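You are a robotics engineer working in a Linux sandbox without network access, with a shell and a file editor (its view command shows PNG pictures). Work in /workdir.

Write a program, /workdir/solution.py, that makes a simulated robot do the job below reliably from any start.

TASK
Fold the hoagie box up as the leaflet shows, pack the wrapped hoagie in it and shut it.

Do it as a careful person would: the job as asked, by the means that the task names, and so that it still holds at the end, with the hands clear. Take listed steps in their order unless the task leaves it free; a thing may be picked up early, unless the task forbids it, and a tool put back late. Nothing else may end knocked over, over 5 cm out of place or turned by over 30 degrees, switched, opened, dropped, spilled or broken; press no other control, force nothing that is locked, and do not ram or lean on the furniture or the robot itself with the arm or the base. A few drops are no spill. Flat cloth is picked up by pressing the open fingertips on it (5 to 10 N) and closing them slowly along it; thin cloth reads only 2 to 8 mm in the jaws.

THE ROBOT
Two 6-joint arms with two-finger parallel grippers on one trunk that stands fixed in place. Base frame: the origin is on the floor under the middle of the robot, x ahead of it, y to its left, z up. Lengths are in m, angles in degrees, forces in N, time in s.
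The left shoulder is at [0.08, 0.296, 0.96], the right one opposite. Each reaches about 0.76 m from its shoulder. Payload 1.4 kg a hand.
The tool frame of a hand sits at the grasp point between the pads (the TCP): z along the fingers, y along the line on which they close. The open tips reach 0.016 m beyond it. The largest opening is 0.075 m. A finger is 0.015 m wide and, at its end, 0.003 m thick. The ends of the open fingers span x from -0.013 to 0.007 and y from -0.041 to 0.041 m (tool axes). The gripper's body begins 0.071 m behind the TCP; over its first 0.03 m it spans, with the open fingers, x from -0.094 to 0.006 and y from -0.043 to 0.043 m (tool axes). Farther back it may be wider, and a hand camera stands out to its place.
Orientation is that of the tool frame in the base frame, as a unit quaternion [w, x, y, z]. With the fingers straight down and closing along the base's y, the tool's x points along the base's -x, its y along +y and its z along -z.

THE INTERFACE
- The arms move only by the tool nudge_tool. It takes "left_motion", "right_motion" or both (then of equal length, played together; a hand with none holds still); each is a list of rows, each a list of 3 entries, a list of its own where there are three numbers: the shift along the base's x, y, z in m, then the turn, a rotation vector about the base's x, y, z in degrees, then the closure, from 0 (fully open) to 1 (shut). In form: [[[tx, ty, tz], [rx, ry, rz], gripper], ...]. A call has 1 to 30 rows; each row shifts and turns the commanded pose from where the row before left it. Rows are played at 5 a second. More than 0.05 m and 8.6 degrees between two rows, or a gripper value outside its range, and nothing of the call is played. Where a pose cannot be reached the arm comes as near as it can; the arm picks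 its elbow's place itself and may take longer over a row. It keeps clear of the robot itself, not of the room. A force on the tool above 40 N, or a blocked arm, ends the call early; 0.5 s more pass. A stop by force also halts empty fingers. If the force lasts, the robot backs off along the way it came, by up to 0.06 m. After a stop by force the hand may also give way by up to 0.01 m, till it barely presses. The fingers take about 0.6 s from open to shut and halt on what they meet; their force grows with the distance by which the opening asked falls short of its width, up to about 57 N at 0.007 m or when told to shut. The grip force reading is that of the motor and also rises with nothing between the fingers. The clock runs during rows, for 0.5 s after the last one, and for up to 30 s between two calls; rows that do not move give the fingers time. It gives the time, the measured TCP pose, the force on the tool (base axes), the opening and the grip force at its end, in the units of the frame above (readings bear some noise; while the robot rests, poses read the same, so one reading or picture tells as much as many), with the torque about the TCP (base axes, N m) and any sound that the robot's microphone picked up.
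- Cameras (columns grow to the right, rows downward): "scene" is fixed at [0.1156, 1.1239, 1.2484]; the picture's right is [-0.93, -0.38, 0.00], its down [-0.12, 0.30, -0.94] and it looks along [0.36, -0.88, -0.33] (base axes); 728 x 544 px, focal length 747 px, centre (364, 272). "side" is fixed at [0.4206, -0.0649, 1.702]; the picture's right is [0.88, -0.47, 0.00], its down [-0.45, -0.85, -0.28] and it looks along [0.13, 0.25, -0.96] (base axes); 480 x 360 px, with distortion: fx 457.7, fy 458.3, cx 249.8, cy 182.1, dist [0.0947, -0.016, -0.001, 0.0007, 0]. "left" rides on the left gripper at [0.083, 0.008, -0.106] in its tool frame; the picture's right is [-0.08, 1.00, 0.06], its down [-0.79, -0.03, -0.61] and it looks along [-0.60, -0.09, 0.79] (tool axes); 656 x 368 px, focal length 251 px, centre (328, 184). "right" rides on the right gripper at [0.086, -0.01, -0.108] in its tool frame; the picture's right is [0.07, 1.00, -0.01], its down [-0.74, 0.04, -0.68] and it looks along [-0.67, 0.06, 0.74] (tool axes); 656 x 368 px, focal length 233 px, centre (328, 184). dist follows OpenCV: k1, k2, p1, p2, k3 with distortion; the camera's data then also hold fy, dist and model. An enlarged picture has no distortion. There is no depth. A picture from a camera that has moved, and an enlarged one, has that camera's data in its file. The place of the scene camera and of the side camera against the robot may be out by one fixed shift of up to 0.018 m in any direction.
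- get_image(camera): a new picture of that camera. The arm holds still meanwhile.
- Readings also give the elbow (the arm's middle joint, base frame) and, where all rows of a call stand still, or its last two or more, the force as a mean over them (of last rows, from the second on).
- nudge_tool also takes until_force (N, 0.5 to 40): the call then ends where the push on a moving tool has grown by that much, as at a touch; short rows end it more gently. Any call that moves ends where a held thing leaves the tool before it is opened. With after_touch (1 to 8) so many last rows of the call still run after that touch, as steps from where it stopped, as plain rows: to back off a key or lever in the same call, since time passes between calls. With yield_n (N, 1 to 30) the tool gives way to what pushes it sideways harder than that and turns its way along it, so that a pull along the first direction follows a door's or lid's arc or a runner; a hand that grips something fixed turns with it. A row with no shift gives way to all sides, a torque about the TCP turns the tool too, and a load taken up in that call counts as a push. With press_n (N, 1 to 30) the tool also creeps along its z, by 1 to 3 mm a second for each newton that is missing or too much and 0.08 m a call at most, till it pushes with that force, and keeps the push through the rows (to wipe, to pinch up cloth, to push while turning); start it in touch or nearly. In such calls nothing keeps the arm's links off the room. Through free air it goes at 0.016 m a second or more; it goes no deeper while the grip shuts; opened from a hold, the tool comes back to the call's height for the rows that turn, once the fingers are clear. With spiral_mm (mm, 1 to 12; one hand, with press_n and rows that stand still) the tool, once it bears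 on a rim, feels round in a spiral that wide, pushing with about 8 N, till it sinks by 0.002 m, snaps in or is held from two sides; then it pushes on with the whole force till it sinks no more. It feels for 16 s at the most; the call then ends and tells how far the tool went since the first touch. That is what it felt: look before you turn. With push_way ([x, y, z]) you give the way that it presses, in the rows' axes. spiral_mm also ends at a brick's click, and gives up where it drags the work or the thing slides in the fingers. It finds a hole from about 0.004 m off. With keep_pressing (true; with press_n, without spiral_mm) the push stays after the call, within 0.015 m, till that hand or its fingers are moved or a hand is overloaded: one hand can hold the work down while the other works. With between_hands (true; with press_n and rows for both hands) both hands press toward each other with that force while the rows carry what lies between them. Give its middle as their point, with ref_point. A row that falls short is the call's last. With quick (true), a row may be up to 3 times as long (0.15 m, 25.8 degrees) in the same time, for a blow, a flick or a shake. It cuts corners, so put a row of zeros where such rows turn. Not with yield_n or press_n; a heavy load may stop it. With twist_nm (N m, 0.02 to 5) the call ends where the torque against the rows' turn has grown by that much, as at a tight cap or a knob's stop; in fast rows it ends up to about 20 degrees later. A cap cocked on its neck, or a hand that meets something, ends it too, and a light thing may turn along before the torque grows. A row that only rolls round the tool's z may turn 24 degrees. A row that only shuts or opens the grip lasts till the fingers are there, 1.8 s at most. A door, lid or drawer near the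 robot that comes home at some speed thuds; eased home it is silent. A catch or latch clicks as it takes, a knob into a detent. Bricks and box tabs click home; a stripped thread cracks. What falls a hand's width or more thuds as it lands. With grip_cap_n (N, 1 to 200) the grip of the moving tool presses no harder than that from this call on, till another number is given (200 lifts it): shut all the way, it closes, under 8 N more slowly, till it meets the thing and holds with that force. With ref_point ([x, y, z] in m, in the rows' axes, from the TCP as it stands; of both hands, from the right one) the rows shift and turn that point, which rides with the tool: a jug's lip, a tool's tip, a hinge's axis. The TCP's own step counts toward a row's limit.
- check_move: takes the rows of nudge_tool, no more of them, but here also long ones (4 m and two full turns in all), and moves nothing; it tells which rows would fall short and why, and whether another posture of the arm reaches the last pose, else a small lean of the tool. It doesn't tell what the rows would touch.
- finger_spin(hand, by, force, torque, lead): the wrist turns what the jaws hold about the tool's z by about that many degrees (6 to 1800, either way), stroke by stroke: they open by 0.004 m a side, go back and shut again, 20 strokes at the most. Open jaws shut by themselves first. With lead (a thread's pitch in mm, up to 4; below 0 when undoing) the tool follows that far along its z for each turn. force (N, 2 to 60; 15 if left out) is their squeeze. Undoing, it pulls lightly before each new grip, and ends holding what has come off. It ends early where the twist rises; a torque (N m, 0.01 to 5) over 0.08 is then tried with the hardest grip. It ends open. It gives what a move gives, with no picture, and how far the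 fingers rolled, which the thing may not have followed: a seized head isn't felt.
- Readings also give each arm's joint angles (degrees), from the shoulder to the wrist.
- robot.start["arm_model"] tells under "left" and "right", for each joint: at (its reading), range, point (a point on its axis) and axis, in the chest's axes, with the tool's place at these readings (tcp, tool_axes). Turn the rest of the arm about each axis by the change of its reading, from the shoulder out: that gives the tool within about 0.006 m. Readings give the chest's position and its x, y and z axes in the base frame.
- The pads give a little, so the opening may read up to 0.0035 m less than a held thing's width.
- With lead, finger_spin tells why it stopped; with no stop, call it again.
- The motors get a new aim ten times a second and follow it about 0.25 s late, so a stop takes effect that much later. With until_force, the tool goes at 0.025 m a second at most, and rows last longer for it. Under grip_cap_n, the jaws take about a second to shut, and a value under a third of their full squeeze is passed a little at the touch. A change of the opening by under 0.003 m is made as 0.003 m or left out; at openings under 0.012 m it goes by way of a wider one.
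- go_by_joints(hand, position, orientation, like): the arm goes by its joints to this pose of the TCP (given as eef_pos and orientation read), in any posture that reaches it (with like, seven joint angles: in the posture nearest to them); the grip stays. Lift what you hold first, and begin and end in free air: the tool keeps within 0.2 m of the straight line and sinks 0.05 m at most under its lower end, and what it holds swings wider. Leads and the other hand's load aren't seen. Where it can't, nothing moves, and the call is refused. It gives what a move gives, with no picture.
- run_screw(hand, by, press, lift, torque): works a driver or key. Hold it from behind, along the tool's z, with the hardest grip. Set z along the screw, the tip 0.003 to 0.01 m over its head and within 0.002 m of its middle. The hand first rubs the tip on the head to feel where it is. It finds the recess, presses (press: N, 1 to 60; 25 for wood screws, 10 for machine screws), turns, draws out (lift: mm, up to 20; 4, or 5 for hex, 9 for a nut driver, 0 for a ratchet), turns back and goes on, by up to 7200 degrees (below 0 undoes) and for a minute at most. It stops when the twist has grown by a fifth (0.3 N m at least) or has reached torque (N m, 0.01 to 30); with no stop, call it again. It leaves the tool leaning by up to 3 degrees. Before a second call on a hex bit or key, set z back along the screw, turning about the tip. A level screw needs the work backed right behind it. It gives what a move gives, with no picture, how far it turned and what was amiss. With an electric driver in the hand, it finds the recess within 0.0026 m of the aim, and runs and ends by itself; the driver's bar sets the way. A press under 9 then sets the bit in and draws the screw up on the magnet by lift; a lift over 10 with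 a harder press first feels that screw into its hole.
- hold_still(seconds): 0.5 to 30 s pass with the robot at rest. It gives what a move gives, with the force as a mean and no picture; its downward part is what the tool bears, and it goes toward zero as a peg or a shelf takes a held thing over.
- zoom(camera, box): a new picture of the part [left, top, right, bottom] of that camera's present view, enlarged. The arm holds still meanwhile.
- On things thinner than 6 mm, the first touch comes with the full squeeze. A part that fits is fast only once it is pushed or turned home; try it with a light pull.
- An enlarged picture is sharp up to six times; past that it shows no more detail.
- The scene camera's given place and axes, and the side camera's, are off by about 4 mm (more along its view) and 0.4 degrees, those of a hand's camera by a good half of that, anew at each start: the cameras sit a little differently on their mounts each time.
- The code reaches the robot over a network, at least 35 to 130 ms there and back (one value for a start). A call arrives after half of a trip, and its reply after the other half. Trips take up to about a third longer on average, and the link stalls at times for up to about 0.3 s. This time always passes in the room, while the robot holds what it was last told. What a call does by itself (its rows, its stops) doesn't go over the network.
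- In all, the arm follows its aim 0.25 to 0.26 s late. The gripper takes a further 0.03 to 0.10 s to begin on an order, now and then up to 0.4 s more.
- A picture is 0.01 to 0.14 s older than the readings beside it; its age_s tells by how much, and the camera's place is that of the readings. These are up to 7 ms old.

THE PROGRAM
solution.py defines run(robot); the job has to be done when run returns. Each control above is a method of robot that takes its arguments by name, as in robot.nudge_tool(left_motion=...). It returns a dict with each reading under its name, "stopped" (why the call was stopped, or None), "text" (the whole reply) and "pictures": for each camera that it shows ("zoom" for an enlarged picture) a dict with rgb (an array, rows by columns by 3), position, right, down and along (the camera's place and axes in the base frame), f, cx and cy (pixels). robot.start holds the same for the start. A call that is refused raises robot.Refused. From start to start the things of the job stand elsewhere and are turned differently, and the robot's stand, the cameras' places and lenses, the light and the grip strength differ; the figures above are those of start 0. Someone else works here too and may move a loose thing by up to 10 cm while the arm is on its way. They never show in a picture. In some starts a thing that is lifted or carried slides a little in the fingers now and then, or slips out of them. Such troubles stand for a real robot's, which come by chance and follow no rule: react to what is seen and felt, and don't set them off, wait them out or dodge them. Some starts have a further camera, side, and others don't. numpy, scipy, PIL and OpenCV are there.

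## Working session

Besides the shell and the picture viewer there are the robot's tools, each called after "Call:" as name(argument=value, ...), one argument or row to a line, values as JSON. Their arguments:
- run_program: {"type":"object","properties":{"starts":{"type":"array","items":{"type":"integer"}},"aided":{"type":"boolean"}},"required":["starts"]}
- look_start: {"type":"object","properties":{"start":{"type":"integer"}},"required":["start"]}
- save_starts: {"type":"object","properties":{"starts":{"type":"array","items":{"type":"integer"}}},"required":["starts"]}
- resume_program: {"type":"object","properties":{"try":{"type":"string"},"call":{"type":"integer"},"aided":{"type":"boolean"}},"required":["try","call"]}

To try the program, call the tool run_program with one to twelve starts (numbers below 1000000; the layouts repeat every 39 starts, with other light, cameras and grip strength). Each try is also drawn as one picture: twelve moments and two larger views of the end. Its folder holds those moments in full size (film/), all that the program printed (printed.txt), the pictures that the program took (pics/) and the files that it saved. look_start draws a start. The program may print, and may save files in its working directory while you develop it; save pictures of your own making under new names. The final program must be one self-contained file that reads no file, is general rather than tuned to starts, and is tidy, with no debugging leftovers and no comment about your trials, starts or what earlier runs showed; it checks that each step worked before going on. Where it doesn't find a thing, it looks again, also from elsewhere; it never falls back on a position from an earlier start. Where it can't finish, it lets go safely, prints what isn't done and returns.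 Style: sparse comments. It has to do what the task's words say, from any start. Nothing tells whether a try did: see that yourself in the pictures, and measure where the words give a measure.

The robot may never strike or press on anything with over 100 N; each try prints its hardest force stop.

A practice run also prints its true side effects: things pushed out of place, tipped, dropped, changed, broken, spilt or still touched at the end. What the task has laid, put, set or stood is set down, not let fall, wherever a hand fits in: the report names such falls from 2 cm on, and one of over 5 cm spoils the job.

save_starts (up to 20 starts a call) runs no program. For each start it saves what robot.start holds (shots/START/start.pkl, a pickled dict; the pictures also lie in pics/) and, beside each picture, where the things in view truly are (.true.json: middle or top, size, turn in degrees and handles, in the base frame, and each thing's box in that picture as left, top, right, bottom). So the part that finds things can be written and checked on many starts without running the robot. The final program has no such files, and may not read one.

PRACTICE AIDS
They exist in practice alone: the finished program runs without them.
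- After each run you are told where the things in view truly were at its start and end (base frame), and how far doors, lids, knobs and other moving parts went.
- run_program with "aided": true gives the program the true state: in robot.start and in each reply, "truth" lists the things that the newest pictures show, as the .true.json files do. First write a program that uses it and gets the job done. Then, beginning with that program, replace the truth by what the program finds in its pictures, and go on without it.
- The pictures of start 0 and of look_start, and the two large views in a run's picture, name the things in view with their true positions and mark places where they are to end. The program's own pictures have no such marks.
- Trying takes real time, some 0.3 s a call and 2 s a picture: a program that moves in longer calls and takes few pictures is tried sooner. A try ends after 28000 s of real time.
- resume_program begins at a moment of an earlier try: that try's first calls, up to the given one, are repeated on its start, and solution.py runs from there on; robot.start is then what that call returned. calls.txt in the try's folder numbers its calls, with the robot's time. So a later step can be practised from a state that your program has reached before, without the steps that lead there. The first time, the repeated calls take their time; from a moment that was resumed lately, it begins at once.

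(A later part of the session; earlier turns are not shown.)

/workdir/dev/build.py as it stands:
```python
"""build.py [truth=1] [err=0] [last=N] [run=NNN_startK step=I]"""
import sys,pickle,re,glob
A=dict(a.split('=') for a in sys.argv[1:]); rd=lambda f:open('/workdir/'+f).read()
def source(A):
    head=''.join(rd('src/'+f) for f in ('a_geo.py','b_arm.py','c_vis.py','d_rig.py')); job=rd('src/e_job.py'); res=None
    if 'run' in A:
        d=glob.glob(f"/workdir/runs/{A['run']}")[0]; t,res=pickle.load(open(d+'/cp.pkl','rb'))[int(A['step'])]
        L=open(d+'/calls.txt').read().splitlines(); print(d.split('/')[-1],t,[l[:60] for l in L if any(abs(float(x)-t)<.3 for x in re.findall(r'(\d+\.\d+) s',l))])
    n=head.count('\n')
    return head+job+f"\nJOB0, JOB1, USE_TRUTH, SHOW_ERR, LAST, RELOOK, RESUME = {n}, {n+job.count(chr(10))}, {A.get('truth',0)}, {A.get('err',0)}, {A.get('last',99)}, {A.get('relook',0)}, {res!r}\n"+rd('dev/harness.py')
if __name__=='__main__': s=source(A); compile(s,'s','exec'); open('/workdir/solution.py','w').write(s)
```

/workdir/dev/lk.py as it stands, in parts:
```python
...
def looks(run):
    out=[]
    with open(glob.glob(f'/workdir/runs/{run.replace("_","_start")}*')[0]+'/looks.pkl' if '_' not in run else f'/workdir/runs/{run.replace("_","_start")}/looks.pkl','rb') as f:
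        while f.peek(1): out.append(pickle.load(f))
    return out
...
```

```bash
cd /workdir && cat src/a_geo.py src/c_vis.py
```

```text
"""Fold the hoagie box, pack the hoagie and shut the lid. Lengths are in mm, angles in degrees."""
import re
from collections import namedtuple
from contextlib import suppress
from itertools import product

import cv2
import numpy as np
from scipy.linalg import block_diag
from scipy.optimize import minimize
from scipy.spatial.transform import Rotation

UP = np.array([0, 0, 1.])
DOWN = np.diag([-1., 1, -1])
HAND = {1: 'left', -1: 'right'}


def vec(*a):
    return np.array(a, float)


def cs(a):
    return np.cos(np.radians(a)), np.sin(np.radians(a))


def unit(v):
    return v / np.maximum(np.linalg.norm(v, axis=-1, keepdims=True), 1e-9)


def rot(v):
    return cv2.Rodrigues(np.radians(np.asarray(v, float)))[0]


def rotvec(R):
    return np.degrees(Rotation.from_matrix(R).as_rotvec())


def Rx(a):
    return rot([a, 0, 0])


def Ry(a):
    return rot([0, a, 0])


def Rz(a):
    return rot([0, 0, a])


# ---------------------------------------------------------------- the box
# Box axes: u toward the lid, v to the left, z up from the table.

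def die_line():
    """Panel: parent, point on its crease, axis of the crease, outline in the flat blank."""
    def rect(u0, u1, v0, v1):
        return [(u0, v0), (u1, v0), (u1, v1), (u0, v1)]

    ear = [(55, 112.4), (111, 112.4), (111, 136), (94.5, 160.5), (55, 160.5)]
    wing = [(115, 104.8), (208, 104.8), (190, 156), (157, 156), (138, 146), (123, 128)]
    tuck = [(215.1, -100), (255, -100), (269.5, -85), (269.5, 85), (255, 100), (215.1, 100)]
    panels = {'base': (None, (0, 0), (0, 0), rect(-52.5, 52.5, -115.7, 115.7)),
              'front': ('base', (-52.5, 0), (0, 1), rect(-113.5, -52.5, -112.4, 112.4)),
              'back': ('base', (52.5, 0), (0, -1), rect(52.5, 113.6, -112.4, 112.4)),
              'lid': ('back', (113.6, 0), (0, -1), rect(113.6, 215.1, -104.8, 104.8)),
              'tuck': ('lid', (215.1, 0), (0, -1), tuck)}
    for s in HAND:
        for name, parent, v, outline in (
                ('front ear', 'front', 112.4, [(-u, v) for u, v in ear[::-1]]),
                ('back ear', 'back', 112.4, ear),
                ('wing', 'lid', 104.8, wing),
                ('outer', 'base', 115.7, rect(-53, 53, 115.7, 176.8)),
                ('top', ('outer', s), 176.8, rect(-50, 50, 176.8, 183.5)),
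                ('inner', ('top', s), 183.5, [(-50, 183.5), (50, 183.5), (47, 244), (-47, 244)])):
            panels[name, s] = (parent, (0, v * s), (s, 0), [(u, v * s) for u, v in outline[::s]])
    return panels


PANELS = die_line()
# The state of the box: position, roll, pitch, yaw, then the angle of every crease.
KEYS = ['x', 'y', 'z', 'roll', 'pitch', 'yaw'] + list(PANELS)[1:]
IX = {k: i for i, k in enumerate(KEYS)}
N_BOX = len(KEYS)


def lineage(name):
    return [name] + lineage(PANELS[name][0]) if name else []


CARRIED = np.array([[k in lineage(name) for k in KEYS[6:]] for name in PANELS])
CREASE_POINT = np.array([(*p[1], 1.5) for p in PANELS.values()])
CREASE_AXIS = np.array([(*p[2], 0.) for p in PANELS.values()])


def panel_frames(state):
    frames = {'base': (Rz(state[5]) @ Ry(state[4]) @ Rx(state[3]), state[:3])}
    for name, angle in zip(KEYS[6:], state[6:]):
        parent, point, axis, _ = PANELS[name]
        R, c = rot([axis[0] * angle, axis[1] * angle, 0]), vec(*point, 1.5)
        R0, t0 = frames[parent]
        frames[name] = R0 @ R, R0 @ (c - R @ c) + t0
    return tuple(map(np.array, zip(*frames.values())))


def outline_tables():
    sides, marks = np.zeros((len(PANELS), 10, 3)), []
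    sides[..., 2] = -1e3
    for k, (_, _, _, outline) in enumerate(PANELS.values()):
        corners = np.array(outline, float)
        for i, (a, b) in enumerate(zip(corners, np.roll(corners, -1, 0))):
            d, n = unit(b - a), int(np.linalg.norm(b - a) / 7)
            out = vec(d[1], -d[0])
            sides[k, i] = *out, -out @ a
            marks += [(k, *(a + (b - a) * (j + .5) / n), 1.5, *out, 0) for j in range(n)]
    marks = np.array(marks)
    return sides, marks[:, 0].astype(int), marks[:, 1:4], marks[:, 4:]


SIDES, MARK_PANEL, MARK_POINT, MARK_OUT = outline_tables()


def cast(frames, eye, points):
    """Per panel and point, the share of the way from the eye at which the panel is met."""
    R, t = frames
    e = np.einsum('kij,ki->kj', R, eye - t)[:, None]
    d = (points - eye) @ R
    share = (1.5 - e[..., 2]) / np.where(abs(d[..., 2]) < 1e-6, 1e-6, d[..., 2])
    hit = e[..., :2] + share[..., None] * d[..., :2]
    inside = (hit @ SIDES[..., :2].transpose(0, 2, 1) + SIDES[:, None, :, 2]).max(-1) < 0
    return np.where(inside & (share > 0), share, np.inf)



def place(frames, panel, points):
    return np.einsum('nij,nj->ni', frames[0][panel], points) + frames[1][panel]


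# ---------------------------------------------------------------- seeing
# A camera's errors: six joint angles, a shift of its foot, a shift and a turn on its mount.

CAMERAS = ('left', 'right', 'scene')
ERRORS = {name: slice(N_BOX + 15 * i, N_BOX + 15 * i + 15) for i, name in enumerate(CAMERAS)}
HAND_SPREAD = vec(1.5, 1.5, 1.5, 3, 3, 3, 10, 10, 10, 2, 2, 2, .25, .25, .25)
FIXED_SPREAD = vec(*[.01] * 6, 10, 10, 10, 4, 4, 6, .4, .4, .4)
HAND_PLAY = vec(.12, .12, .12, .3, .3, .3, .5, .5, .5, *[.01] * 6)
FIXED_PLAY = vec(*[.01] * 6, .7, .7, .7, *[.01] * 6)


class View:
    """One picture, its camera and the spheres that stand for the arms in it."""

    def __init__(self, name, picture, read_poses, errors, spheres):
        self.name, self.rgb = name, np.asarray(picture['rgb'])
        self.f, self.centre = picture['f'], vec(picture['cx'], picture['cy']) - .5
        light = np.log(cv2.GaussianBlur(self.rgb.astype(np.float32), (0, 0), .9) + 6)
        self.warm = light[..., 0] - light[..., 2]
        self.red = light[..., 0] - light[..., 1]
        self.light = light.mean(-1)
        eye = np.array(picture['position']) * 1000
        axes = Rotation.from_matrix(np.array([picture[k] for k in ('right', 'down', 'along')]).T).as_matrix()
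        self.side = {'left': 1, 'right': -1}.get(name, 0)
        self.carrier = tip, R = read_poses[self.side] if self.side else (eye, axes)
        self.mount = (eye - tip) @ R, R.T @ axes
        self.adjust(errors)
        self.spheres, self.radii = (spheres[:, :3] - self.eye) @ self.R, spheres[:, 3]

    def adjust(self, errors):
        """Place the camera, and note how each of its errors would move it further."""
        tip, R = bent(self.side, *self.carrier, errors[:6]) if self.side else self.carrier
        eye = tip + R @ (self.mount[0] + errors[9:12])
        self.eye, self.R = eye + errors[6:9], R @ rot(errors[12:]) @ self.mount[1]
        self.sway = np.zeros((15, 6))
        self.sway[6:9, :3], self.sway[9:12, :3], self.sway[12:, 3:] = np.eye(3), R.T, R.T / 57.3
        if self.side:
            points, axes = arm_axes(self.side, tip, R)
            self.sway[:6] = np.c_[np.cross(axes, eye - points), axes] / 57.3

    def project(self, points):
        q = (points - self.eye) @ self.R
        return self.centre + self.f * q[..., :2] / np.maximum(q[..., 2:], 1)

    def on_level(self, pixel, z):
        ray = self.R @ vec(*(pixel - self.centre), self.f)
        return self.eye + ray * (z - self.eye[2]) / min(ray[2], -1e-3)

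    def within(self, pixels, margin=0):
        return ((pixels >= margin) & (pixels <= vec(*self.light.shape[::-1]) - 1 - margin)).all(-1)

    def shows(self, points):
        ray = (points - self.eye) @ self.R
        outside = (self.spheres ** 2).sum(1) - self.radii ** 2
        along = unit(ray) @ self.spheres.T
        near = np.clip(along, 0, np.linalg.norm(ray, axis=-1, keepdims=True))
        hidden = ((outside > 0) & (outside - 2 * near * along + near ** 2 < 0)).any(-1)
        return ~hidden & self.within(self.project(points), 4)


def pick(image, pixels):
    p = pixels.reshape(len(pixels), -1, 2).astype(np.float32)
    return cv2.remap(image, p, None, cv2.INTER_LINEAR, borderMode=cv2.BORDER_REPLICATE).reshape(pixels.shape[:-1])


class Edges:
    """The marks on the outlines of the panels that a view should show."""

    def __init__(self, view, state, whole=False):
        self.view, self.state, self.frames = view, state, (frames := panel_frames(state))
        eye, R = view.eye, frames[0][MARK_PANEL]
        at = place(frames, MARK_PANEL, MARK_POINT)
        out, face = np.einsum('nij,nj->ni', R, MARK_OUT), R[:, :, 2]
        along = np.cross(face, out)
        across = unit(np.cross(along, at - eye))
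        across *= np.where((across * out).sum(1) < 0, -1, 1)[:, None]
        every = np.arange(len(at))
        met, beyond = cast(frames, eye, at), cast(frames, eye, at + 4 * across)
        met[MARK_PANEL, every] = beyond[MARK_PANEL, every] = np.inf
        other, rim = beyond.argmin(0), np.isinf(beyond.min(0))
        normal = frames[0][other][:, :, 2]
        flush = ~rim & (abs((normal * face).sum(1)) > .9) & (abs(((at - frames[1][other]) * normal).sum(1) - 1.5) < 5)
        keep = ((met.min(0) > 1 - 2.5 / np.linalg.norm(at - eye, axis=1)) & ~flush & (whole or view.shows(at))
                & (np.linalg.norm(np.cross(along, unit(at - eye)), axis=1) > .25))
        self.panel, self.rim, self.outward = MARK_PANEL[keep], rim[keep], across[keep]
        self.at = (at + 1.5 * np.sign((across * face).sum(1))[:, None] * face)[keep]
        self.pixels = view.project(self.at)
        step = view.project(self.at + along[keep]) - self.pixels
        self.along, self.weight = unit(step), np.minimum(np.linalg.norm(step, axis=1) * 1.4, 1)
        self.across = self.along[:, ::-1] * [1, -1]
        scale = ((view.project(self.at + self.outward) - self.pixels) * self.across).sum(1)
        self.across, self.scale = self.across * np.sign(scale)[:, None], abs(scale)

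    def slopes(self):
        """How the marks move across their edges, in pixels, with the box's state and the camera's errors."""
        (R, t), g = self.frames, self.outward * self.scale[:, None]
        axes = np.vstack([R[0, :, 0], Rz(self.state[5])[:, 1], UP, np.einsum('kij,kj->ki', R, CREASE_AXIS)[1:]])
        pivots = np.vstack([t[[0, 0, 0]], place(self.frames, slice(None), CREASE_POINT)[1:]])
        turns = (np.cross(self.at, g) @ axes.T - g @ np.cross(axes, pivots).T) / 57.3
        turns[:, 3:] *= CARRIED[self.panel]
        return np.c_[g, turns], -np.c_[g, np.cross(self.at - self.view.eye, g)] @ self.view.sway.T

    def search(self, reach):
        """How far across each mark the picture's edge lies, and how sure that is."""
        n = int(2.5 * np.max(reach)) + 3
        d = np.arange(-n, n + 1.)
        grid = (self.pixels[:, None, None] + d[:, None, None] * self.across[:, None, None]
                + vec(-2, 0, 2)[:, None] * self.along[:, None, None])
        warm, light = (np.gradient(pick(im, grid).mean(-1), axis=1) for im in (self.view.warm, self.view.light))
        edge = np.where(self.rim[:, None], np.maximum(-warm, 0) / .06, abs(light) / .035)
        before, after = np.roll(edge, 1, 1), np.roll(edge, -1, 1)
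        spot = d + np.clip((before - after) / (2 * np.minimum(before - 2 * edge + after, -1e-6)), -.5, .5)
        pull = ((edge >= before) & (edge > after)) * edge ** 4 / (1 + edge ** 4)
        pull *= np.exp(-.5 * (spot / reach[:, None]) ** 2)
        return (pull * spot).sum(1) / (pull.sum(1) + 1e-9), pull.max(1)


def fit(views, mean, cov, start):
    """Draw the box and the cameras onto the edges in the views: new mean, covariance and each view's agreement."""
    n = len(mean)
    cov = block_diag(cov, *(np.diag((HAND_PLAY if v.side else FIXED_PLAY) ** 2) for v in views))
    prior, (mean, x) = np.linalg.inv(cov), (np.r_[a, np.zeros(len(cov) - n)] for a in (mean, start))
    for share in (1, 1, .7, .5, .35, .25, .15, .08, 0, 0):
        H, g, agreement = prior.copy(), prior @ (mean - x), np.zeros((len(views), 2))
        for i, view in enumerate(views):
            own = slice(n + 15 * i, n + 15 * i + 15)
            view.adjust(x[ERRORS[view.name]] + x[own])
            edges = Edges(view, x[:N_BOX])
            if len(edges.at):
                box, camera = edges.slopes()
                J, ix = np.c_[box, camera, camera], np.r_[:N_BOX, ERRORS[view.name], own]
                spread = np.sqrt(((J @ cov[np.ix_(ix, ix)]) * J).sum(1))
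                reach = np.hypot(share * np.minimum(spread, 16 * np.maximum(edges.scale, 1)), np.hypot(1.2, edges.scale))
                offset, sure = edges.search(reach)
                weight = sure * edges.weight / reach ** 2
                H[np.ix_(ix, ix)] += J.T @ (J * weight[:, None])
                g[ix] += J.T @ (weight * offset)
                agreement[i] = sure @ edges.weight, edges.weight.sum()
        x = x + np.linalg.solve(H, g)
    return x[:n], np.linalg.inv(H)[:n, :n], agreement


def sweep(view, state, span, turn):
    """The place on the table at which the box's outline best divides the view into card and not card."""
    edges = Edges(view, state, whole=True)
    at, out = edges.at[edges.rim][::2] - state[:3], edges.outward[edges.rim][::2]
    if len(at) < 10:
        return state, 0
    out = out * (3 / np.minimum(edges.scale[edges.rim][::2], .4))[:, None]
    warm, steps, best = cv2.GaussianBlur(view.warm, (0, 0), 2), np.arange(-span, span + 1, 7.), (state, 0)
    shifts = np.stack(np.meshgrid(steps, steps, 0), -1).reshape(-1, 1, 3) + state[:3]
    for yaw in np.arange(-turn, turn + 1, 3):
        inner, outer = (view.project(shifts + (at + k * out) @ Rz(yaw).T) for k in (-1, 1))
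        score = (np.clip((pick(warm, inner) - pick(warm, outer)) / .3, -1, 1) * view.within(inner)).mean(1)
        if score.max() > best[1]:
            best = np.r_[shifts[score.argmax(), 0], state[3:5], state[5] + yaw, state[6:]], score.max()
    return best


def table_edge(views, state):
    """The table's front edge, as its x at y = 0 and its turn."""
    xs, ys = np.arange(120, 480.), np.arange(-300, 600., 8)
    grid = np.stack(np.meshgrid(xs, ys, state[2]), -1)[:, :, 0]
    votes = np.zeros(grid.shape[:2])
    for view in views:
        coarse = grid[:, 2::4].reshape(-1, 3)
        bare = view.shows(coarse) & np.isinf(cast(panel_frames(state), view.eye, coarse).min(0))
        bare = cv2.erode(bare.reshape(len(ys), -1).astype(np.uint8), np.ones((3, 7))).repeat(4, 1)
        colour = np.stack([pick(im, view.project(grid)) for im in (view.light, view.warm)])
        across, inside = (np.linalg.norm(np.roll(colour, a, 2) - np.roll(colour, b, 2), axis=0)
                          for a, b in ((-1, 1), (-5, -16)))
        votes += bare * across / (across + .2) / (1 + (inside / .08) ** 2)
    lines = [(x, turn) for x in np.arange(150, 440.) for turn in np.arange(-15, 15, .25)]
    x, turn = np.array(lines).T[..., None]
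    columns = np.clip(np.round(x - ys * np.tan(np.radians(turn)) - xs[0]), 0, len(xs) - 20).astype(int)
    score = (votes[np.arange(len(ys)), columns] * (columns > 0)).sum(1)
    return lines[score.argmax()] if score.max() > 5 else None


def wrapper_points():
    x, a = (g.ravel() for g in np.meshgrid(np.linspace(-78, 78, 27), np.arange(0, 360, 20)))
    c, s = cs(a + x * 7)
    return np.c_[x, 27 * np.sign(c) * abs(c) ** .7, 22 * np.sign(s) * abs(s) ** .7], np.c_[0 * x, c, s]


WRAPPER, WRAPPER_OUT = wrapper_points()


def chequered(view, z, table):
    """Where the view shows red and white checks of the size that the wrapper's have at height z."""
    grey, light = (np.percentile(pick(im, table[view.within(table)]), 35) for im in (view.red, view.light))
    rows, columns = np.indices(view.red.shape)
    sink = -np.dstack([columns - view.centre[0], rows - view.centre[1], 0 * rows + view.f]) @ view.R[2]
    check, mask = 15 * sink / max(view.eye[2] - z, 60), np.zeros(rows.shape, np.uint8)
    for cell in (7, 11, 17, 25, 37):
        square = np.ones((cell, cell), np.uint8)
        red, pale, white = (cv2.morphologyEx(im, op, square) for im, op in (
            (view.red, cv2.MORPH_CLOSE), (view.red, cv2.MORPH_OPEN), (view.light, cv2.MORPH_CLOSE)))
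        found = (red > grey + .22) & (red > pale + .12) & (white > light - .55)
        mask |= cv2.morphologyEx(found.astype(np.uint8), cv2.MORPH_OPEN, square) & (cell < 2.2 * check)
    return mask


def find_hoagie(views, box, z, loose=False):
    """Middle and turn of the hoagie. It lies at height z, or anywhere near it if loose."""
    frames, masks, seeds = panel_frames(box), [], []
    table = np.stack(np.meshgrid(np.arange(350, 750, 20), np.arange(-350, 450, 20), box[2]), -1).reshape(-1, 3)
    views = [v for v in views if v.within(v.project(table)).sum() > 20]
    for view in views:
        mask = chequered(view, z + 22, view.project(table))
        masks.append(cv2.GaussianBlur(mask.astype(np.float32), (0, 0), 3) - .45)
        seeds += [view.on_level(c, z) for c in cv2.connectedComponentsWithStats(mask)[3][1:]]

    def misfit(pose):
        R, total = Rz(pose[2]), 0
        points = WRAPPER @ R.T + vec(*pose[:2], pose[3] if loose else z)
        for view, mask in zip(views, masks):
            facing = np.maximum((unit(view.eye - points) * (WRAPPER_OUT @ R.T)).sum(1), 0)
            seen = view.shows(points) & (cast(frames, view.eye, points).min(0) > 1)
            total += (facing * seen) @ pick(mask, view.project(points)) / facing.sum()
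        return -total

    seeds = [vec(*p[:2], yaw, z) for p in seeds if 150 < p[0] < 900 and abs(p[1]) < 550 for yaw in range(0, 180, 20)]
    if not seeds:
        return None
    best = min(seeds, key=misfit)[:3 + loose]
    for size in (15, -10, 5):
        simplex = best + np.vstack([0 * best, size * np.eye(len(best))])
        best = minimize(misfit, best, method='Nelder-Mead', options={'initial_simplex': simplex, 'xatol': .3, 'fatol': 1}).x
    return (vec(*best[:2], best[3] if loose else z), best[2]) if misfit(best) < -.15 else None
```

```bash
cd /workdir && cat src/d_rig.py dev/harness.py dev/ht.py dev/lk.py
```

```text
# ---------------------------------------------------------------- the robot
# Poses are written in the box's axes as for the left hand; for the right hand they are mirrored.

Pose = namedtuple('Pose', 'p R gap force', defaults=(0, (0, 0, 0)))
LEVEL = {'z': 0, 'roll': 0, 'pitch': 0}


class Failed(Exception):
    pass


class Slipped(Failed):
    pass


def hand(ahead, inward, spin):
    """Fingers down, then leant so that the wrist goes ahead and inward; spin 90 has the camera inward."""
    return Ry(ahead) @ Rx(inward) @ Rz(spin) @ DOWN


def turned(pose, centre, turn):
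    return pose._replace(p=centre + turn @ (pose.p - vec(*centre)), R=turn @ pose.R)


def shifted(pose, by):
    return pose._replace(p=pose.p + vec(*by))


def backed(pose, by):
    return shifted(pose, -by * pose.R[:, 2])


def gaping(pose, gap):
    return pose._replace(gap=gap, force=(0, 0, 0))


def pushing(pose, *force):
    return pose._replace(force=force)


WATCH = Pose((-25, 200, 130), hand(-10, -25, 5))


class Rig:
    """The robot, with the best estimate of the box's state and of the errors of the arms and cameras."""

    def __init__(self, robot):
        self.robot, self.reading = robot, robot.start
        self.scene = robot.start['pictures']['scene']
        self.mean = np.r_[400, 130, 737., np.zeros(N_BOX + 42)]
        self.cov = np.diag(np.r_[200, 200, 15, .01, .01, 40, [.01] * 16, HAND_SPREAD, HAND_SPREAD, FIXED_SPREAD] ** 2)
        self.table, self.edge, self.flat, self.carrying, self.heard = self.mean[2], None, True, False, ''
        self.views, self.hold = [], None
        self.aim = {s: self.read(s) for s in HAND}
        self.gap = {s: self.opening(s) for s in HAND}
        self.trim = {s: np.zeros(3) for s in HAND}
        self.fell_short = False

    def __getitem__(self, key):
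        return self.mean[IX[key]]

    def opening(self, s):
        return self.reading[HAND[s] + '_opening'] * 1000

    def read(self, s):
        w, *xyz = self.reading[HAND[s] + '_orientation']
        R = Rotation.from_quat([*xyz, w]).as_matrix()
        return np.array(self.reading[HAND[s] + '_eef_pos']) * 1000 + 16 * R[:, 2], R

    def real(self, s):
        errors = self.mean[ERRORS[HAND[s]]]
        tip, R = bent(s, *self.read(s), errors[:6])
        return tip + errors[6:9], R

    def frame(self, s, spot=None):
        x, y, yaw = self.mean[[0, 1, 5]] if spot is None else spot[:3]
        mirror = np.diag([1., s, 1])
        return vec(x, y, self.table), Rz(yaw) @ mirror, mirror

    def at(self, s):
        (origin, axes, mirror), (tip, R) = self.frame(s), self.real(s)
        return Pose((tip - origin) @ axes, axes.T @ R @ mirror, self.gap[s])

    def over(self, s, spot, pose):
        """The pose that is written for a thing standing at this x, y and yaw."""
        (origin, axes, _), (there, its_axes, _) = self.frame(s), self.frame(s, spot)
        return pose._replace(p=(there + its_axes @ pose.p - origin) @ axes, R=axes.T @ its_axes @ pose.R)

    def panel(self, s, name, changes=()):
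        state = self.mean[:N_BOX] - np.r_[self.mean[:2], self.table, 0, 0, self['yaw'], np.zeros(16)]
        for key, value in dict(changes).items():
            state[IX[key]] = value
        (R, t), k, mirror = panel_frames(state), list(PANELS).index(name), np.diag([1., s, 1])
        return mirror @ R[k] @ mirror, mirror @ t[k]

    def on(self, s, name, pose, changes=()):
        """Where a pose that is written for the flat blank has gone with this panel."""
        R, t = self.panel(s, name, changes)
        return pose._replace(p=R @ pose.p + t, R=R @ pose.R)

    def command(self, s, pose):
        (origin, axes, mirror), errors = self.frame(s), self.mean[ERRORS[HAND[s]]]
        tip = origin + axes @ pose.p - errors[6:9]
        tip, R = bent(s, tip, reachable(s, tip, axes @ pose.R @ mirror), -errors[:6])
        return (*loaded(s, tip, R, axes @ pose.force), pose.gap)

    def rows_to(self, aims, goals, step):
        """Rows that take the fingertips straight from the aims to the goals, each with the aims after it."""
        turns = {s: rotvec(goals[s][1] @ aims[s][1].T) for s in goals}
        n = int(max(max(np.linalg.norm(goals[s][0] - aims[s][0]) / step, np.linalg.norm(turns[s]) / 8) for s in goals)) + 1
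        rows, now, done = [], dict(aims), 1
        while done <= n:
            row, lagging = {}, False
            for s, (tip, _, gap) in goals.items():
                tip = aims[s][0] + (tip - aims[s][0]) * done / n
                turn = rotvec(reachable(s, tip, rot(turns[s] * done / n) @ aims[s][1]) @ now[s][1].T)
                if np.linalg.norm(turn) > 8.4:
                    turn, lagging = unit(turn) * 8.4, True
                R = rot(turn) @ now[s][1]
                shift = tip - now[s][0] - 16 * (R - now[s][1])[:, 2]
                row[s], now[s] = [(shift / 1000).tolist(), turn.tolist(), float(np.clip(1 - gap / 75, 0, 1))], (tip, R)
            rows.append((row, dict(now)))
            done += not lagging
        return rows

    def move(self, ways, step=25, **options):
        """Play a list of poses for one hand or for both together."""
        length = max(map(len, ways.values()))
        goals = [{s: self.command(s, way[min(i, len(way) - 1)]) for s, way in ways.items()} for i in range(length)]
        for s in ways:
            self.trim[s] = np.zeros(3)
        self.play(goals, step, options)

    def play(self, goals, step, options):
        for _ in range(4):
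            rows, aims = [], self.aim
            for i, goal in enumerate(goals):
                rows += [(*row, i) for row in self.rows_to(aims, goal, step)]
                aims = rows[-1][1]
            while rows:
                part, rows = rows[:30], rows[30:]
                motion = {HAND[s] + '_motion': [row[0][s] for row in part] for s in goals[0]}
                self.note(self.robot.nudge_tool(**motion, **options))
                before, self.aim = self.aim, dict(part[-1][1])
                self.gap.update({s: goal[2] for s, goal in goals[part[-1][2]].items()})
                if self.reading['stopped']:
                    break
                self.mend([before] + [row[1] for row in part])
            else:
                return
            # A stop drops the commands of both arms, so a holding hand gets its own anew.
            reason, kept = self.reading['stopped'], {s: (*self.aim[s], self.gap[s]) for s in HAND}
            self.aim = {s: self.read(s) for s in HAND}
            if 'left the tool' not in reason:
                raise Failed(reason)
            if self.carrying:
                raise Slipped(reason)
            row = re.search(r'row (\d+)', reason)
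            goals = [{**kept, **goal} for goal in goals[part[:int(row[1]) if row else None][-1][2]:]]
        raise Failed(reason)

    def mend(self, aims):
        """Where a row fell short, the command is no longer known: set it to the last aim that was in reach."""
        for s, (key, text) in product(HAND, self.reading.items()):
            if key.startswith(HAND[s]) and 'out of reach' in key:
                short = [int(n) for n in re.findall(r'\d+', text.split('(')[0])]
                tip, R = self.aim[s] = aims[min(short) - 1 if max(short) == len(aims) - 1 else -1][s]
                try:
                    self.note(self.robot.go_by_joints(
                        hand=HAND[s], position=((tip - 16 * R[:, 2]) / 1000).tolist(),
                        orientation=np.roll(Rotation.from_matrix(R).as_quat(), 1).tolist()))
                except self.robot.Refused:
                    self.aim[s] = self.read(s)
                self.fell_short = True

    def go(self, s, *poses, **options):
        self.move({s: poses}, **options)

    def steer(self, ways, step=10, rounds=3, limit=22, **options):
        """Like move, but the soft arms are then corrected until the fingertips are at the last pose."""
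        trim, self.fell_short = {s: self.trim[s] for s in ways}, False
        for _ in range(rounds):
            self.move({s: [shifted(pose, trim[s]) for pose in way] for s, way in ways.items()}, step, **options)
            ways = {s: way[-1:] for s, way in ways.items()}
            miss = {s: way[0].p - self.at(s).p for s, way in ways.items()}
            if self.fell_short or max(map(np.linalg.norm, miss.values())) < 2.5:
                break
            for s in ways:
                trim[s] = trim[s] + .9 * miss[s]
                trim[s] = unit(trim[s]) * min(np.linalg.norm(trim[s]), limit)
        self.trim.update(trim)

    def reach(self, s, *poses, **options):
        self.steer({s: poses}, **options)

    def grip(self, s, gap, **options):
        self.play([{s: (*self.aim[s], gap)}], 10, options)

    def pinch(self, s):
        self.grip(s, 0)
        return 1 < self.opening(s) < 5

    def watch(self, *sides):
        self.move({s: [WATCH] for s in sides})

    def wait(self, seconds):
        self.note(self.robot.hold_still(seconds=seconds))

    def note(self, reading):
        self.reading = reading
        self.heard += str(reading.get('heard') or '')

    def view(self, name, about=None, size=300):
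        if name == 'scene' and about is not None:
            wide, full = self.scene, vec(*np.shape(self.scene['rgb'])[1::-1])
            q = np.array([wide[k] for k in ('right', 'down', 'along')]) @ (about - 1000 * np.array(wide['position']))
            half = full / 2 * min(2 * wide['f'] * size / q[2] / full[0], 1)
            centre = np.clip(vec(wide['cx'], wide['cy']) + wide['f'] * q[:2] / q[2], half, full - half)
            picture = self.robot.zoom(camera=name, box=[int(a) for a in (*centre - half, *centre + half)])['pictures']['zoom']
        else:
            picture = self.robot.get_image(camera=name)['pictures'][name]
        spheres = np.vstack([arm_spheres(s, *self.real(s), self.opening(s)) for s in HAND])
        return View(name, picture, {s: self.read(s) for s in HAND}, self.mean[ERRORS[name]], spheres)

    def prior(self, expected, resting):
        spreads = {'x': (None, 7), 'y': (None, 7), 'yaw': (None, 3)}
        if not self.flat:
            spreads.update({key: (None, 3) for key in KEYS[6:]}, z=(0, 99), roll=(0, .4), pitch=(0, .7))
        mean, cov = self.mean.copy(), self.cov.copy()
        for key, (value, spread) in {**spreads, **expected}.items():
            i = IX[key]
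            cov[i] = cov[:, i] = 0
            cov[i, i] = spread ** 2
            if value is not None:
                mean[i] = value + self.table * (key == 'z')
        if not self.flat and 'z' not in expected:
            height = np.zeros(len(mean))
            height[[IX['z'], IX['pitch']]] = 1, -resting / 58
            gain = cov @ height / (height @ cov @ height + .4)
            mean, cov = mean + gain * (self.table - height @ mean), cov - np.outer(gain, height @ cov)
        return mean, cov

    def look(self, *outcomes, resting=0):
        """Measure the box anew. Each outcome tells what may have changed, as key: (value or None, spread).
        A tilted box touches the table at u = resting."""
        priors = [self.prior(expected, resting) for expected in outcomes or [{}]]
        self.views = [self.view(name, priors[0][0][:3] + vec(50, 0, 50)) for name in CAMERAS]
        self.settle(priors)

    def settle(self, priors):
        fits = [fit(self.views, mean, cov, mean) for mean, cov in priors]
        found, cov, _ = max(fits, key=lambda f: f[2].sum(0) @ (1, -.5))
        if self.flat:
            self.mean, self.cov, self.table = found, cov, found[2]
        else:
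            self.mean[:N_BOX] = found[:N_BOX]


# ======== development harness
import pickle, traceback, sys, base64, zlib, time
from scipy.optimize import least_squares
np.set_printoptions(formatter={'float_kind': lambda x: '%.0f' % x}, linewidth=220)
LOG = open('log.txt', 'w')
def log(*a): print(*a, file=LOG, flush=True)
TN = {'front': ('front wall', 'F', (-52.5, 0), (-82.9, 0)), 'back': ('back wall', 'B', (52.5, 0), (83.1, 0)), 'lid': ('lid', 'L', (113.6, 0), (164.5, 0)), 'tuck': ('tuck flap', 'T', (215.1, 0), (242.3, 0))}
for s_, h_ in HAND.items():
    for k_, n_, c_, a_, b_ in (('front ear', 'front ear', 'fe', (-83.9, 112.4), (-81.6, 135.5)), ('back ear', 'back ear', 'be', (83.9, 112.4), (81.6, 135.5)), ('wing', 'lid wing', 'w', (162.5, 104.8), (164.3, 127)),
                               ('outer', 'outer wall', 'o', (0, 115.7), (0, 146.4)), ('top', 'wall top', 't', (0, 176.8), (0, 180.3)), ('inner', 'inner wall', 'i', (0, 183.5), (0, 213.6))):
        TN[k_, s_] = (h_ + ' ' + n_, h_[0] + c_, (a_[0], a_[1] * s_), (b_[0], b_[1] * s_))
SHORT = ['x', 'y', 'z', 'roll', 'pit', 'yaw'] + [TN[k][1] for k in KEYS[6:]]
D = {'truth': {}, 'gauge': None, 'last': np.zeros(N_BOX), 'looks': [], 'cp': {}, 'calls': 0, 'step': 0}

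class Spy:
    def __init__(s, robot): s.r = robot; s.start = robot.start; s.Refused = robot.Refused
    def __getattr__(s, k):
        def f(**a):
            r = getattr(s.r, k)(**a)
            if r.get('pictures'): D['truth'].update({t['name'].replace('hoagie box ', ''): t for t in r.get('truth', [])})
            if r.get('stopped'): log('    STOP', where(), r['stopped'][:75])
            for q in r:
                if 'out of reach' in q: log('    SHORT', where(), q[:5], r[q][-80:])
            if r.get('heard'): log('    HEARD', where(), r['heard'])
            if k == 'nudge_tool': D.setdefault('trace', []).append((D['step'], where(), {q: v for q, v in r.items() if q not in ('text', 'pictures')}, D['rig'].mean.copy(), D['rig'].table))
            return r
        return f

def where():
    st = [f for f in traceback.extract_stack() if JOB0 < f.lineno < JOB1]
    return f'{st[-1].name}:{st[-1].lineno - JOB0}' if st else ''

def true_state(T, guess):
    x = guess.copy(); K = [k for k in TN if TN[k][0] in T]
    if not K: return None
    for k in K: x[IX[k]] = T[TN[k][0]]['now']
    idx = np.array([list(PANELS).index(k) for k in K for _ in (0, 1)]); P = np.array([(*TN[k][j], 1.5) for k in K for j in (2, 3)])
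    Q = np.array([T[TN[k][0]][j] for k in K for j in ('pivot', 'centre')]) * 1000
    free = list(range(6)) + [IX[k] for k in TN if k not in K]
    def res(p):
        y = x.copy(); y[free] = p
        return np.r_[(place(panel_frames(y), idx, P) - Q).ravel(), (p - x[free]) * .01]
    x[free] = least_squares(res, x[free]).x
    return x

def gauged(t):
    a, b = D['gauge']; t = t.copy(); t[:3] = b[:3] + Rz(b[5] - a[5]) @ (t[:3] - a[:3]); t[5] += b[5] - a[5]
    return t

def pack_view(v):
    return {**{k: a for k, a in vars(v).items() if k in ('name', 'f', 'centre', 'side', 'carrier', 'mount', 'spheres', 'radii')},
            'jpg': cv2.imencode('.jpg', v.rgb[..., ::-1], [cv2.IMWRITE_JPEG_QUALITY, 96, cv2.IMWRITE_JPEG_SAMPLING_FACTOR, cv2.IMWRITE_JPEG_SAMPLING_FACTOR_444])[1]}

def dump(rec):
    with open('looks.pkl', 'ab') as f: pickle.dump(rec, f)

_settle, _hoagie = Rig.settle, find_hoagie
def settle(self, priors, *a):
    mean, cov = priors[0]
    rec = dict(kind='box', step=D['step'], where=where(), t=self.reading['t'], mean=mean.copy(), cov=cov.copy(), before=self.mean.copy(), flat=self.flat, table=self.table, views=[pack_view(v) for v in self.views], priors=priors)
    t0 = time.process_time(); err = None
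    try: out = _settle(self, priors, *a)
    except Failed as e: out, err = None, e
    t0 = time.process_time() - t0
    x = self.mean[:N_BOX].copy(); o = ''; guess = x.copy(); wide = [k for k in TN if cov[IX[k], IX[k]] > 40]
    for k in wide:
        if D['truth'] and TN[k][0] not in D['truth']: self.view('scene', place(panel_frames(x), [list(PANELS).index(k)], np.array([(*TN[k][2], 1.5)]))[0], 50)
    unknown = [k for k in TN if TN[k][0] not in D['truth']]; rec['unknown'] = [IX[k] for k in unknown]
    for k in unknown: guess[IX[k]] = mean[IX[k]]
    t = true_state(D['truth'], guess); D['truth'] = {}
    if t is not None:
        if self.flat and (D['gauge'] is None or np.linalg.norm((gauged(t) - x)[:3]) < 10): D['gauge'] = t, x
        t = gauged(t); e = x - t
        o = ' ERR ' + ' '.join(f'{n}{v:+.0f}' for n, v, lim in zip(SHORT, e, [2.5, 2.5, 2.5, 1.5, 2, 1.5] + [4] * 4 + [7] * 12) if abs(v) > lim)
        o = (o if len(o) > 5 else '') + ''.join(f' {TN[k][1]}?' for k in unknown if k in wide)
        if USE_TRUTH and not self.flat: self.mean[:N_BOX] = t; o = o if SHOW_ERR else ''
    rec.update(truth=t, est=x); dump(rec); D['n'] = D.get('n', -1) + 1
    y = (x if t is None else t).copy(); y[2] -= self.table; ch = abs(y - D['last']) > 2.5; D['last'][ch] = y[ch]
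    if ch.any() or o: log(f"  #{D['n']} {self.reading['t']:.0f}s {where()}", ' '.join(f'{n}={v:.0f}' for n, v, c in zip(SHORT, y, ch) if c) + o)
    if t is not None and y[2] < -40: raise Failed('fell')
    if err and not USE_TRUTH: raise err
    return True if USE_TRUTH and not self.flat else out
Rig.settle = settle

def find_hoagie(views, box, z, *a):
    f = _hoagie(views, box, z, *a); h = D['truth'].get('wrapped hoagie'); D['truth'] = {}; t = None
    if h and D['gauge']: t = gauged(np.r_[np.array(h['centre']) * 1000, 0, 0, h['yaw']])
    dump(dict(kind='hoagie', step=D['step'], where=where(), box=box.copy(), z=z, extra=a, mean=D['rig'].mean.copy(), views=[pack_view(v) for v in views], truth=t, est=f)); D['n'] = D.get('n', -1) + 1
    log(f"  #{D['n']} hoagie", None if f is None else np.r_[f[0][:2], f[1]], '' if t is None else f"tilt {h['tilt']} true {t}" if f is None else f"err {np.r_[f[0] - t[:3], (f[1] - t[5] + 90) % 180 - 90]}")
    return f

def run(robot):
    spy = Spy(robot); first = 0
    if RESUME:
        first, state, D['gauge'] = pickle.loads(zlib.decompress(base64.b64decode(RESUME)))
        rig = Rig.__new__(Rig); vars(rig).update(state, robot=spy, reading=robot.start, views=[]); rig.hold = rig.hold and Pose(*rig.hold)
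    else: rig = Rig(spy)
    D['rig'] = rig; result = 'ALL DONE'
    if RESUME and RELOOK: rig.aim = {s: rig.read(s) for s in HAND}; rig.look({'lid': (None, 20), 'tuck': (None, 20)})
    try:
        for i, (name, step, *args) in enumerate(STEPS):
            if i < first: continue
            state = {k: v for k, v in vars(rig).items() if k not in ('robot', 'views', 'reading')}; state['hold'] = rig.hold and tuple(rig.hold); state['scene'] = dict(rig.scene, rgb=np.zeros(np.shape(rig.scene['rgb']), np.uint8))
            D['cp'][i] = rig.reading['t'], base64.b64encode(zlib.compress(pickle.dumps((i, state, D['gauge'])))); D['step'] = i
            if i > LAST: result = 'stopped as asked'; break
            log(f'[{i}] {name}'); step(rig, *args)
    except Failed as e: result = f'FAILED [{i}] {e}'
    except Exception: result = f'CRASH [{i}] ' + traceback.format_exc()[-600:]
    log(result, f"{rig.reading['t']:.0f}s"); pickle.dump(D['cp'], open('cp.pkl', 'wb')); pickle.dump(D.get('trace'), open('trace.pkl', 'wb'))
"""ht.py [first run]: hoagie errors over the recorded looks"""
import sys; A=sys.argv[1:]; sys.argv=sys.argv[:1]; sys.path.insert(0,'/workdir/dev')
from lk import *
import time
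for d in sorted(glob.glob('/workdir/runs/*/looks.pkl')):
    run=d.split('/')[-2].replace('_start','_'); o=[]
    if A and run<A[0]: continue
    for i,r in enumerate(looks(run)):
        if r['kind']=='hoagie' and r['truth'] is not None:
            V=[unpack(p,r['mean']) for p in r['views']]; t=r['truth']; t0=time.time(); f=find_hoagie(V,r['box'],r['z'],*r['extra'])
            o.append(f"{i}:"+('None' if f is None else str(np.r_[f[0]-t[:3],(f[1]-t[5]+90)%180-90][[0,1,2,3] if any(r['extra']) else [0,1,3]])))
    if o: print(run,*o,'%.1fs'%(time.time()-t0))
"""lk.py RUN n1 n2.. [cams=012] [w=480] [o=t|e|n]: recorded looks, with the true (green) or estimated (red) outline"""
import sys,glob,pickle; sys.path.insert(0,'/workdir/dev'); ARGS=sys.argv[1:]; sys.argv=sys.argv[:1]
import build; from mont import mont
exec(compile(build.source({}).replace("open('log.txt', 'w')","sys.stdout").split('class Spy')[0],'s','exec'))
def looks(run):
    out=[]
    with open(glob.glob(f'/workdir/runs/{run.replace("_","_start")}*')[0]+'/looks.pkl' if '_' not in run else f'/workdir/runs/{run.replace("_","_start")}/looks.pkl','rb') as f:
        while f.peek(1): out.append(pickle.load(f))
    return out
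def unpack(p,mean):
    rgb=cv2.imdecode(p['jpg'],1)[...,::-1]
    v=View('scene',dict(rgb=rgb,f=1,cx=0,cy=0,position=[0,0,0],right=[1,0,0],down=[0,1,0],along=[0,0,1]),None,np.zeros(15),np.zeros((1,4)))
    vars(v).update({k:a for k,a in p.items() if k!='jpg'}); v.adjust(mean[ERRORS[v.name]]); return v
def overlay(v,*states):
    im=np.ascontiguousarray((255*(v.rgb[...,::-1]/255.)**.75).astype(np.uint8))
    for st,c in states:
        if st is not None:
            for p in Edges(v,st[:N_BOX]).pixels: cv2.circle(im,tuple(int(round(a)) for a in p),1,c,-1)
    return im
if __name__=='__main__':
    O=dict(a.split('=') for a in ARGS if '=' in a); ims=[]; lab=[]; cams=O.get('cams','012')
    for a in ARGS:
        if '=' in a: continue
        if '_' in a: L=looks(a); continue
        r=L[int(a)]
        for c in cams:
            v=unpack(r['views'][int(c)%len(r['views'])],r['mean']); o=O.get('o','n')
            ims.append(overlay(v,*[(r[k],col) for k,col in (('truth',(0,255,0)),('est',(0,0,255))) if k[0] in o and r['kind']=='box'])); lab.append(f"{a} {v.name}")
    mont(ims,'/workdir/view/m.png',int(O.get('cols',len(cams))),int(O.get('w',480)),lab)
```

```bash
cd /workdir && ls runs | tail -20; for s in 2 4; do echo == $s; sed -n '/^\[16\]/,$p' runs/088_start$s/log.txt | cut -c1-200 | head -40; done; python dev/ht.py 088; cat dev/hv.py
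```

```text
079_start8
080_start21
081_start21
082_start21
083_start21
084_start21
085_start21
086_start35
087_start15
087_start2
087_start29
087_start38
087_start4
087_start8
088_start15
088_start2
088_start29
088_start38
088_start4
088_start8
== 2
[16] packing the hoagie
  #55 hoagie [620 -187 11] err [-3 -1 -0 0]
  #56 hoagie [620 -188 11] err [-3 -2 -0 1]
  #57 504s carry_in:584  ERR L+6
  #58 hoagie [400 12 111] err [13 21 -43 17]
  #59 hoagie [392 -14 92] err [2 0 -4 1]
  #60 hoagie [405 18 100] err [19 24 -19 10]
  #61 hoagie [394 -16 92] err [2 7 -5 1]
  #62 hoagie [405 -4 101] err [17 8 -13 10]
  #63 hoagie [393 -3 92] err [2 5 -4 1]
  #64 566s pack:600 x=422 y=199 yaw=-10 ERR x-35 y-204 yaw+7 F+7
[17] folding the wings
  #65 588s fold_wing:643 yaw=-7 L=-5 lw=69
  #66 608s fold_wing:643 x=418 y=180 rw=70 ERR lw+101
  #67 624s fold_wings:662 x=382 ERR x+36 yaw+6 lw+22 rw+23
[18] folding the tuck flap
  #68 647s fold_tuck:684 x=376 T=47
[19] tucking the flap in
    SHORT draw_lid:710 left   14 (row 14: the arm would meet the other arm; short by 0.016 m and 2.0 degrees)
    SHORT draw_lid:710 right  14 (row 14: the arm would meet the other arm; short by 0.008 m and 0.0 degrees)
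    SHORT draw_lid:711 left  ow 1 (row 1: the arm would meet the other arm; short by 0.006 m and 1.0 degrees)
  #69 662s draw_lid:715 x=372 y=176 L=3 T=69 ERR T-22
  #70 669s tuck_in:741 T=58 L?
    SHORT draw_lid:711 right ow 2 (row 2: the arm would meet the other arm; short by 0.007 m and 0.0 degrees)
    SHORT draw_lid:712 right ow 1 (row 1: the arm would meet the other arm; short by 0.009 m and 1.0 degrees)
    SHORT draw_lid:714 right w 11 (row 11: the arm would meet the other arm; short by 0.01 m and 1.0 degrees)
  #71 684s draw_lid:715 x=355 yaw=-3 T=69 ERR T-31
  #72 691s tuck_in:741 T=58 L?
  #73 706s draw_lid:715 x=340 ERR T-12
  #74 713s tuck_in:741  ERR T-17 L?
  #75 728s draw_lid:715 x=334 yaw=2 L=19 T=89 lw=75 rt=86 ri=93 ERR lw-7
    STOP tuck_in:731 stopped in row 10 (right hand): the held thing left the tool; the commanded
  #76 737s tuck_in:732 x=311 y=169 L=5 T=143 lw=69 rt=89 ERR x+13 y-4 yaw+6 F-5 L+26 T-34
    SHORT tuck_in:735 right  (row 12: the arm would meet the robot's body; short by 0.005 m and 6.0 degrees)
  #77 741s tuck_in:736 pit=-13 yaw=-1 L=20 T=164 lt=86 li=93 ERR pit+10 B+7 L+65 T-93
    SHORT let_go_of_lid:720 right 1 (row 1: the arm would meet the robot's body; short by 0.019 m and 1.0 degrees)
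  #78 745s tuck_in:741 x=284 y=-46 z=25 roll=3 pit=3 yaw=-59 L=-9 T=78 ERR x+22 y+197 z-25 roll-4 pit-3 yaw+58 L+18 T+7
FAILED [19] the tuck flap did not go in behind the front wall 745s
== 4
[16] packing the hoagie
  #61 hoagie [620 -191 10] err [-1 -0 -0 -1]
  #62 hoagie [620 -192 10] err [-0 -1 -0 -0]
  #64 hoagie [386 12 123] err [-14 16 -3 31]
  #65 hoagie [407 -28 93] err [-1 -9 2 1]
  #66 hoagie [416 14 102] err [16 13 -11 10]
  #67 hoagie [406 -18 92] err [-2 -7 4 1]
  #68 hoagie [415 20 100] err [16 18 -7 9]
  #69 hoagie [405 -22 93] err [-2 -7 4 2]
  #70 hoagie [417 17 100] err [15 12 -5 8]
  #71 hoagie [402 -17 95] err [-3 -6 4 3]
  #72 hoagie [417 22 99] err [17 21 -9 8]
  #73 hoagie [405 -26 92] err [-1 -5 0 2]
  #74 hoagie [417 14 100] err [16 12 -9 9]
  #75 hoagie [403 -20 91] err [-0 -5 1 1]
  #76 hoagie [416 11 100] err [17 12 -7 9]
  #77 hoagie [405 -19 92] err [0 -7 2 1]
  #78 hoagie [412 14 102] err [14 13 -3 10]
  #79 hoagie [402 -20 94] err [-1 -6 2 2]
FAILED [16] the hoagie could not be put in the box 743s
088_15 9:[-0 -5 1] 10:[-4 2 0] 11:[1 -5 -1] 12:[3 2 0] 13:[-1 -4 -0] 55:[-3 -2 -1] 56:[0 -3 -0] 58:[9 27 -20 24] 59:[1 -2 0 1] 60:[1 4 -7 -5] 61:[-3 -5 7 2] 62:[14 17 -12 7] 63:[-0 -7 -1 1] 64:[15 0 -3 8] 65:[-2 0 5 4] 0.7s
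088_2 9:[-4 -4 -0] 10:[-3 -4 0] 11:[-3 -2 1] 55:[-3 -1 0] 56:[-3 -2 1] 58:[6 40 -48 13] 59:[2 1 -4 1] 60:[19 20 -21 9] 61:[2 7 -5 1] 62:[18 23 -22 10] 63:[2 5 -4 1] 0.7s
088_29 9:[-1 -6 -1] 10:[2 -0 -1] 11:[2 -3 -1] 53:[-4 -3 -1] 54:[-3 -5 -0] 56:[15 12 -13 12] 57:[2 -7 -2 2] 58:[15 7 -11 11] 59:[1 -10 1 5] 60:[18 12 -18 10] 61:[3 -10 -2 4] 62:[15 3 -5 9] 63:[2 -10 -1 3] 64:[5 11 0 19] 65:[1 -7 1 3] 66:[6 12 1 19] 67:[1 -8 1 3] 68:[15 14 -11 12] 69:[1 -18 -1 4] 0.6s
088_38 9:[-7 -1 1] 10:[-7 1 0] 11:[3 -1 -0] 53:[-7 -3 1] 54:[-3 -4 -0] 56:[15 10 -10 12] 57:[4 -0 -7 2] 58:[18 28 -24 11] 59:[4 1 -6 4] 60:[15 25 -22 12] 61:[3 -4 -4 4] 0.8s
088_4 9:[-4 -0 0] 10:[-3 2 -1] 11:[-1 -2 -0] 61:[1 0 -1] 62:[2 -1 -0] 64:[-15 13 -2 30] 65:[-1 -8 2 1] 66:[17 13 -14 9] 67:[-2 -7 3 0] 68:[16 14 -8 9] 69:[-2 -7 5 2] 70:[15 12 -5 8] 71:[-3 -6 4 2] 72:[9 20 -5 14] 73:[-1 -4 0 1] 74:[16 13 -8 9] 75:[-1 -5 1 1] 76:[17 9 -6 9] 77:[-0 -10 2 1] 78:[10 20 -6 13] 79:[-0 -6 1 1] 0.6s
088_8 9:[-3 -2 0] 10:[-4 -1 -0] 11:[-1 -3 -2] 12:[-4 -6 0] 13:[-6 -4 0] 55:[-6 -3 -1] 56:[-6 -5 0] 58:[14 12 -12 11] 59:[2 -2 -5 0] 60:[15 20 -18 10] 61:[-0 -3 -4 0] 62:[2 4 -7 -7] 63:[-0 -6 -1 0] 64:[14 7 -8 11] 65:[1 -2 -4 0] 66:[13 25 -16 10] 67:[-0 -2 -4 1] 68:[15 6 -9 10] 69:[-0 -2 -2 1] 70:[3 -1 -8 -7] 71:[-1 -11 1 1] 0.7s
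"""hv.py RUN n RUN n ..: hoagie masks"""
import sys; A=sys.argv[1:]; sys.argv=sys.argv[:1]; sys.path.insert(0,'/workdir/dev')
from lk import *
ims=[]
for run,n in zip(A[::2],A[1::2]):
    r=looks(run)[int(n)]
    table=np.stack(np.meshgrid(np.arange(350,750,20),np.arange(-350,450,20),r['box'][2]),-1).reshape(-1,3)
    for p in r['views']:
        v=unpack(p,r['mean']); m=chequered(v,r['z']+22,v.project(table)); im=overlay(v)
        cv2.drawContours(im,cv2.findContours(m,cv2.RETR_LIST,cv2.CHAIN_APPROX_NONE)[0],-1,(255,0,0),2); ims.append(im)
mont(ims,'/workdir/view/m.png',2,420,['']*len(ims))
```

```bash
cd /workdir && python dev/lk.py 088_2 57 58 59 cams=012 w=480 && python - <<'E'
import sys; sys.argv=sys.argv[:1]; sys.path.insert(0,'dev')
from lk import *
L=looks('088_2')
for i in range(55,65): print(i,L[i]['kind'],L[i]['truth'][:6], L[i].get('z'))
E
```

```text
55 hoagie [622 -186 763 0 0 10] 763.4448331942234
56 hoagie [622 -186 763 0 0 10] 763.4448331942234
57 box [389 -3 741 -0 -0 1] None
58 hoagie [388 -9 819 0 0 93] 839.4448331942234
59 hoagie [390 -15 763 0 0 91] 766.4448331942234
60 hoagie [386 -7 772 0 0 90] 775.9562512731261
61 hoagie [392 -23 763 0 0 91] 766.4448331942234
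62 hoagie [388 -12 773 0 0 91] 776.6219271145912
63 hoagie [391 -8 763 0 0 91] 766.4448331942234
64 box [422 199 741 0 -0 -10] None
```

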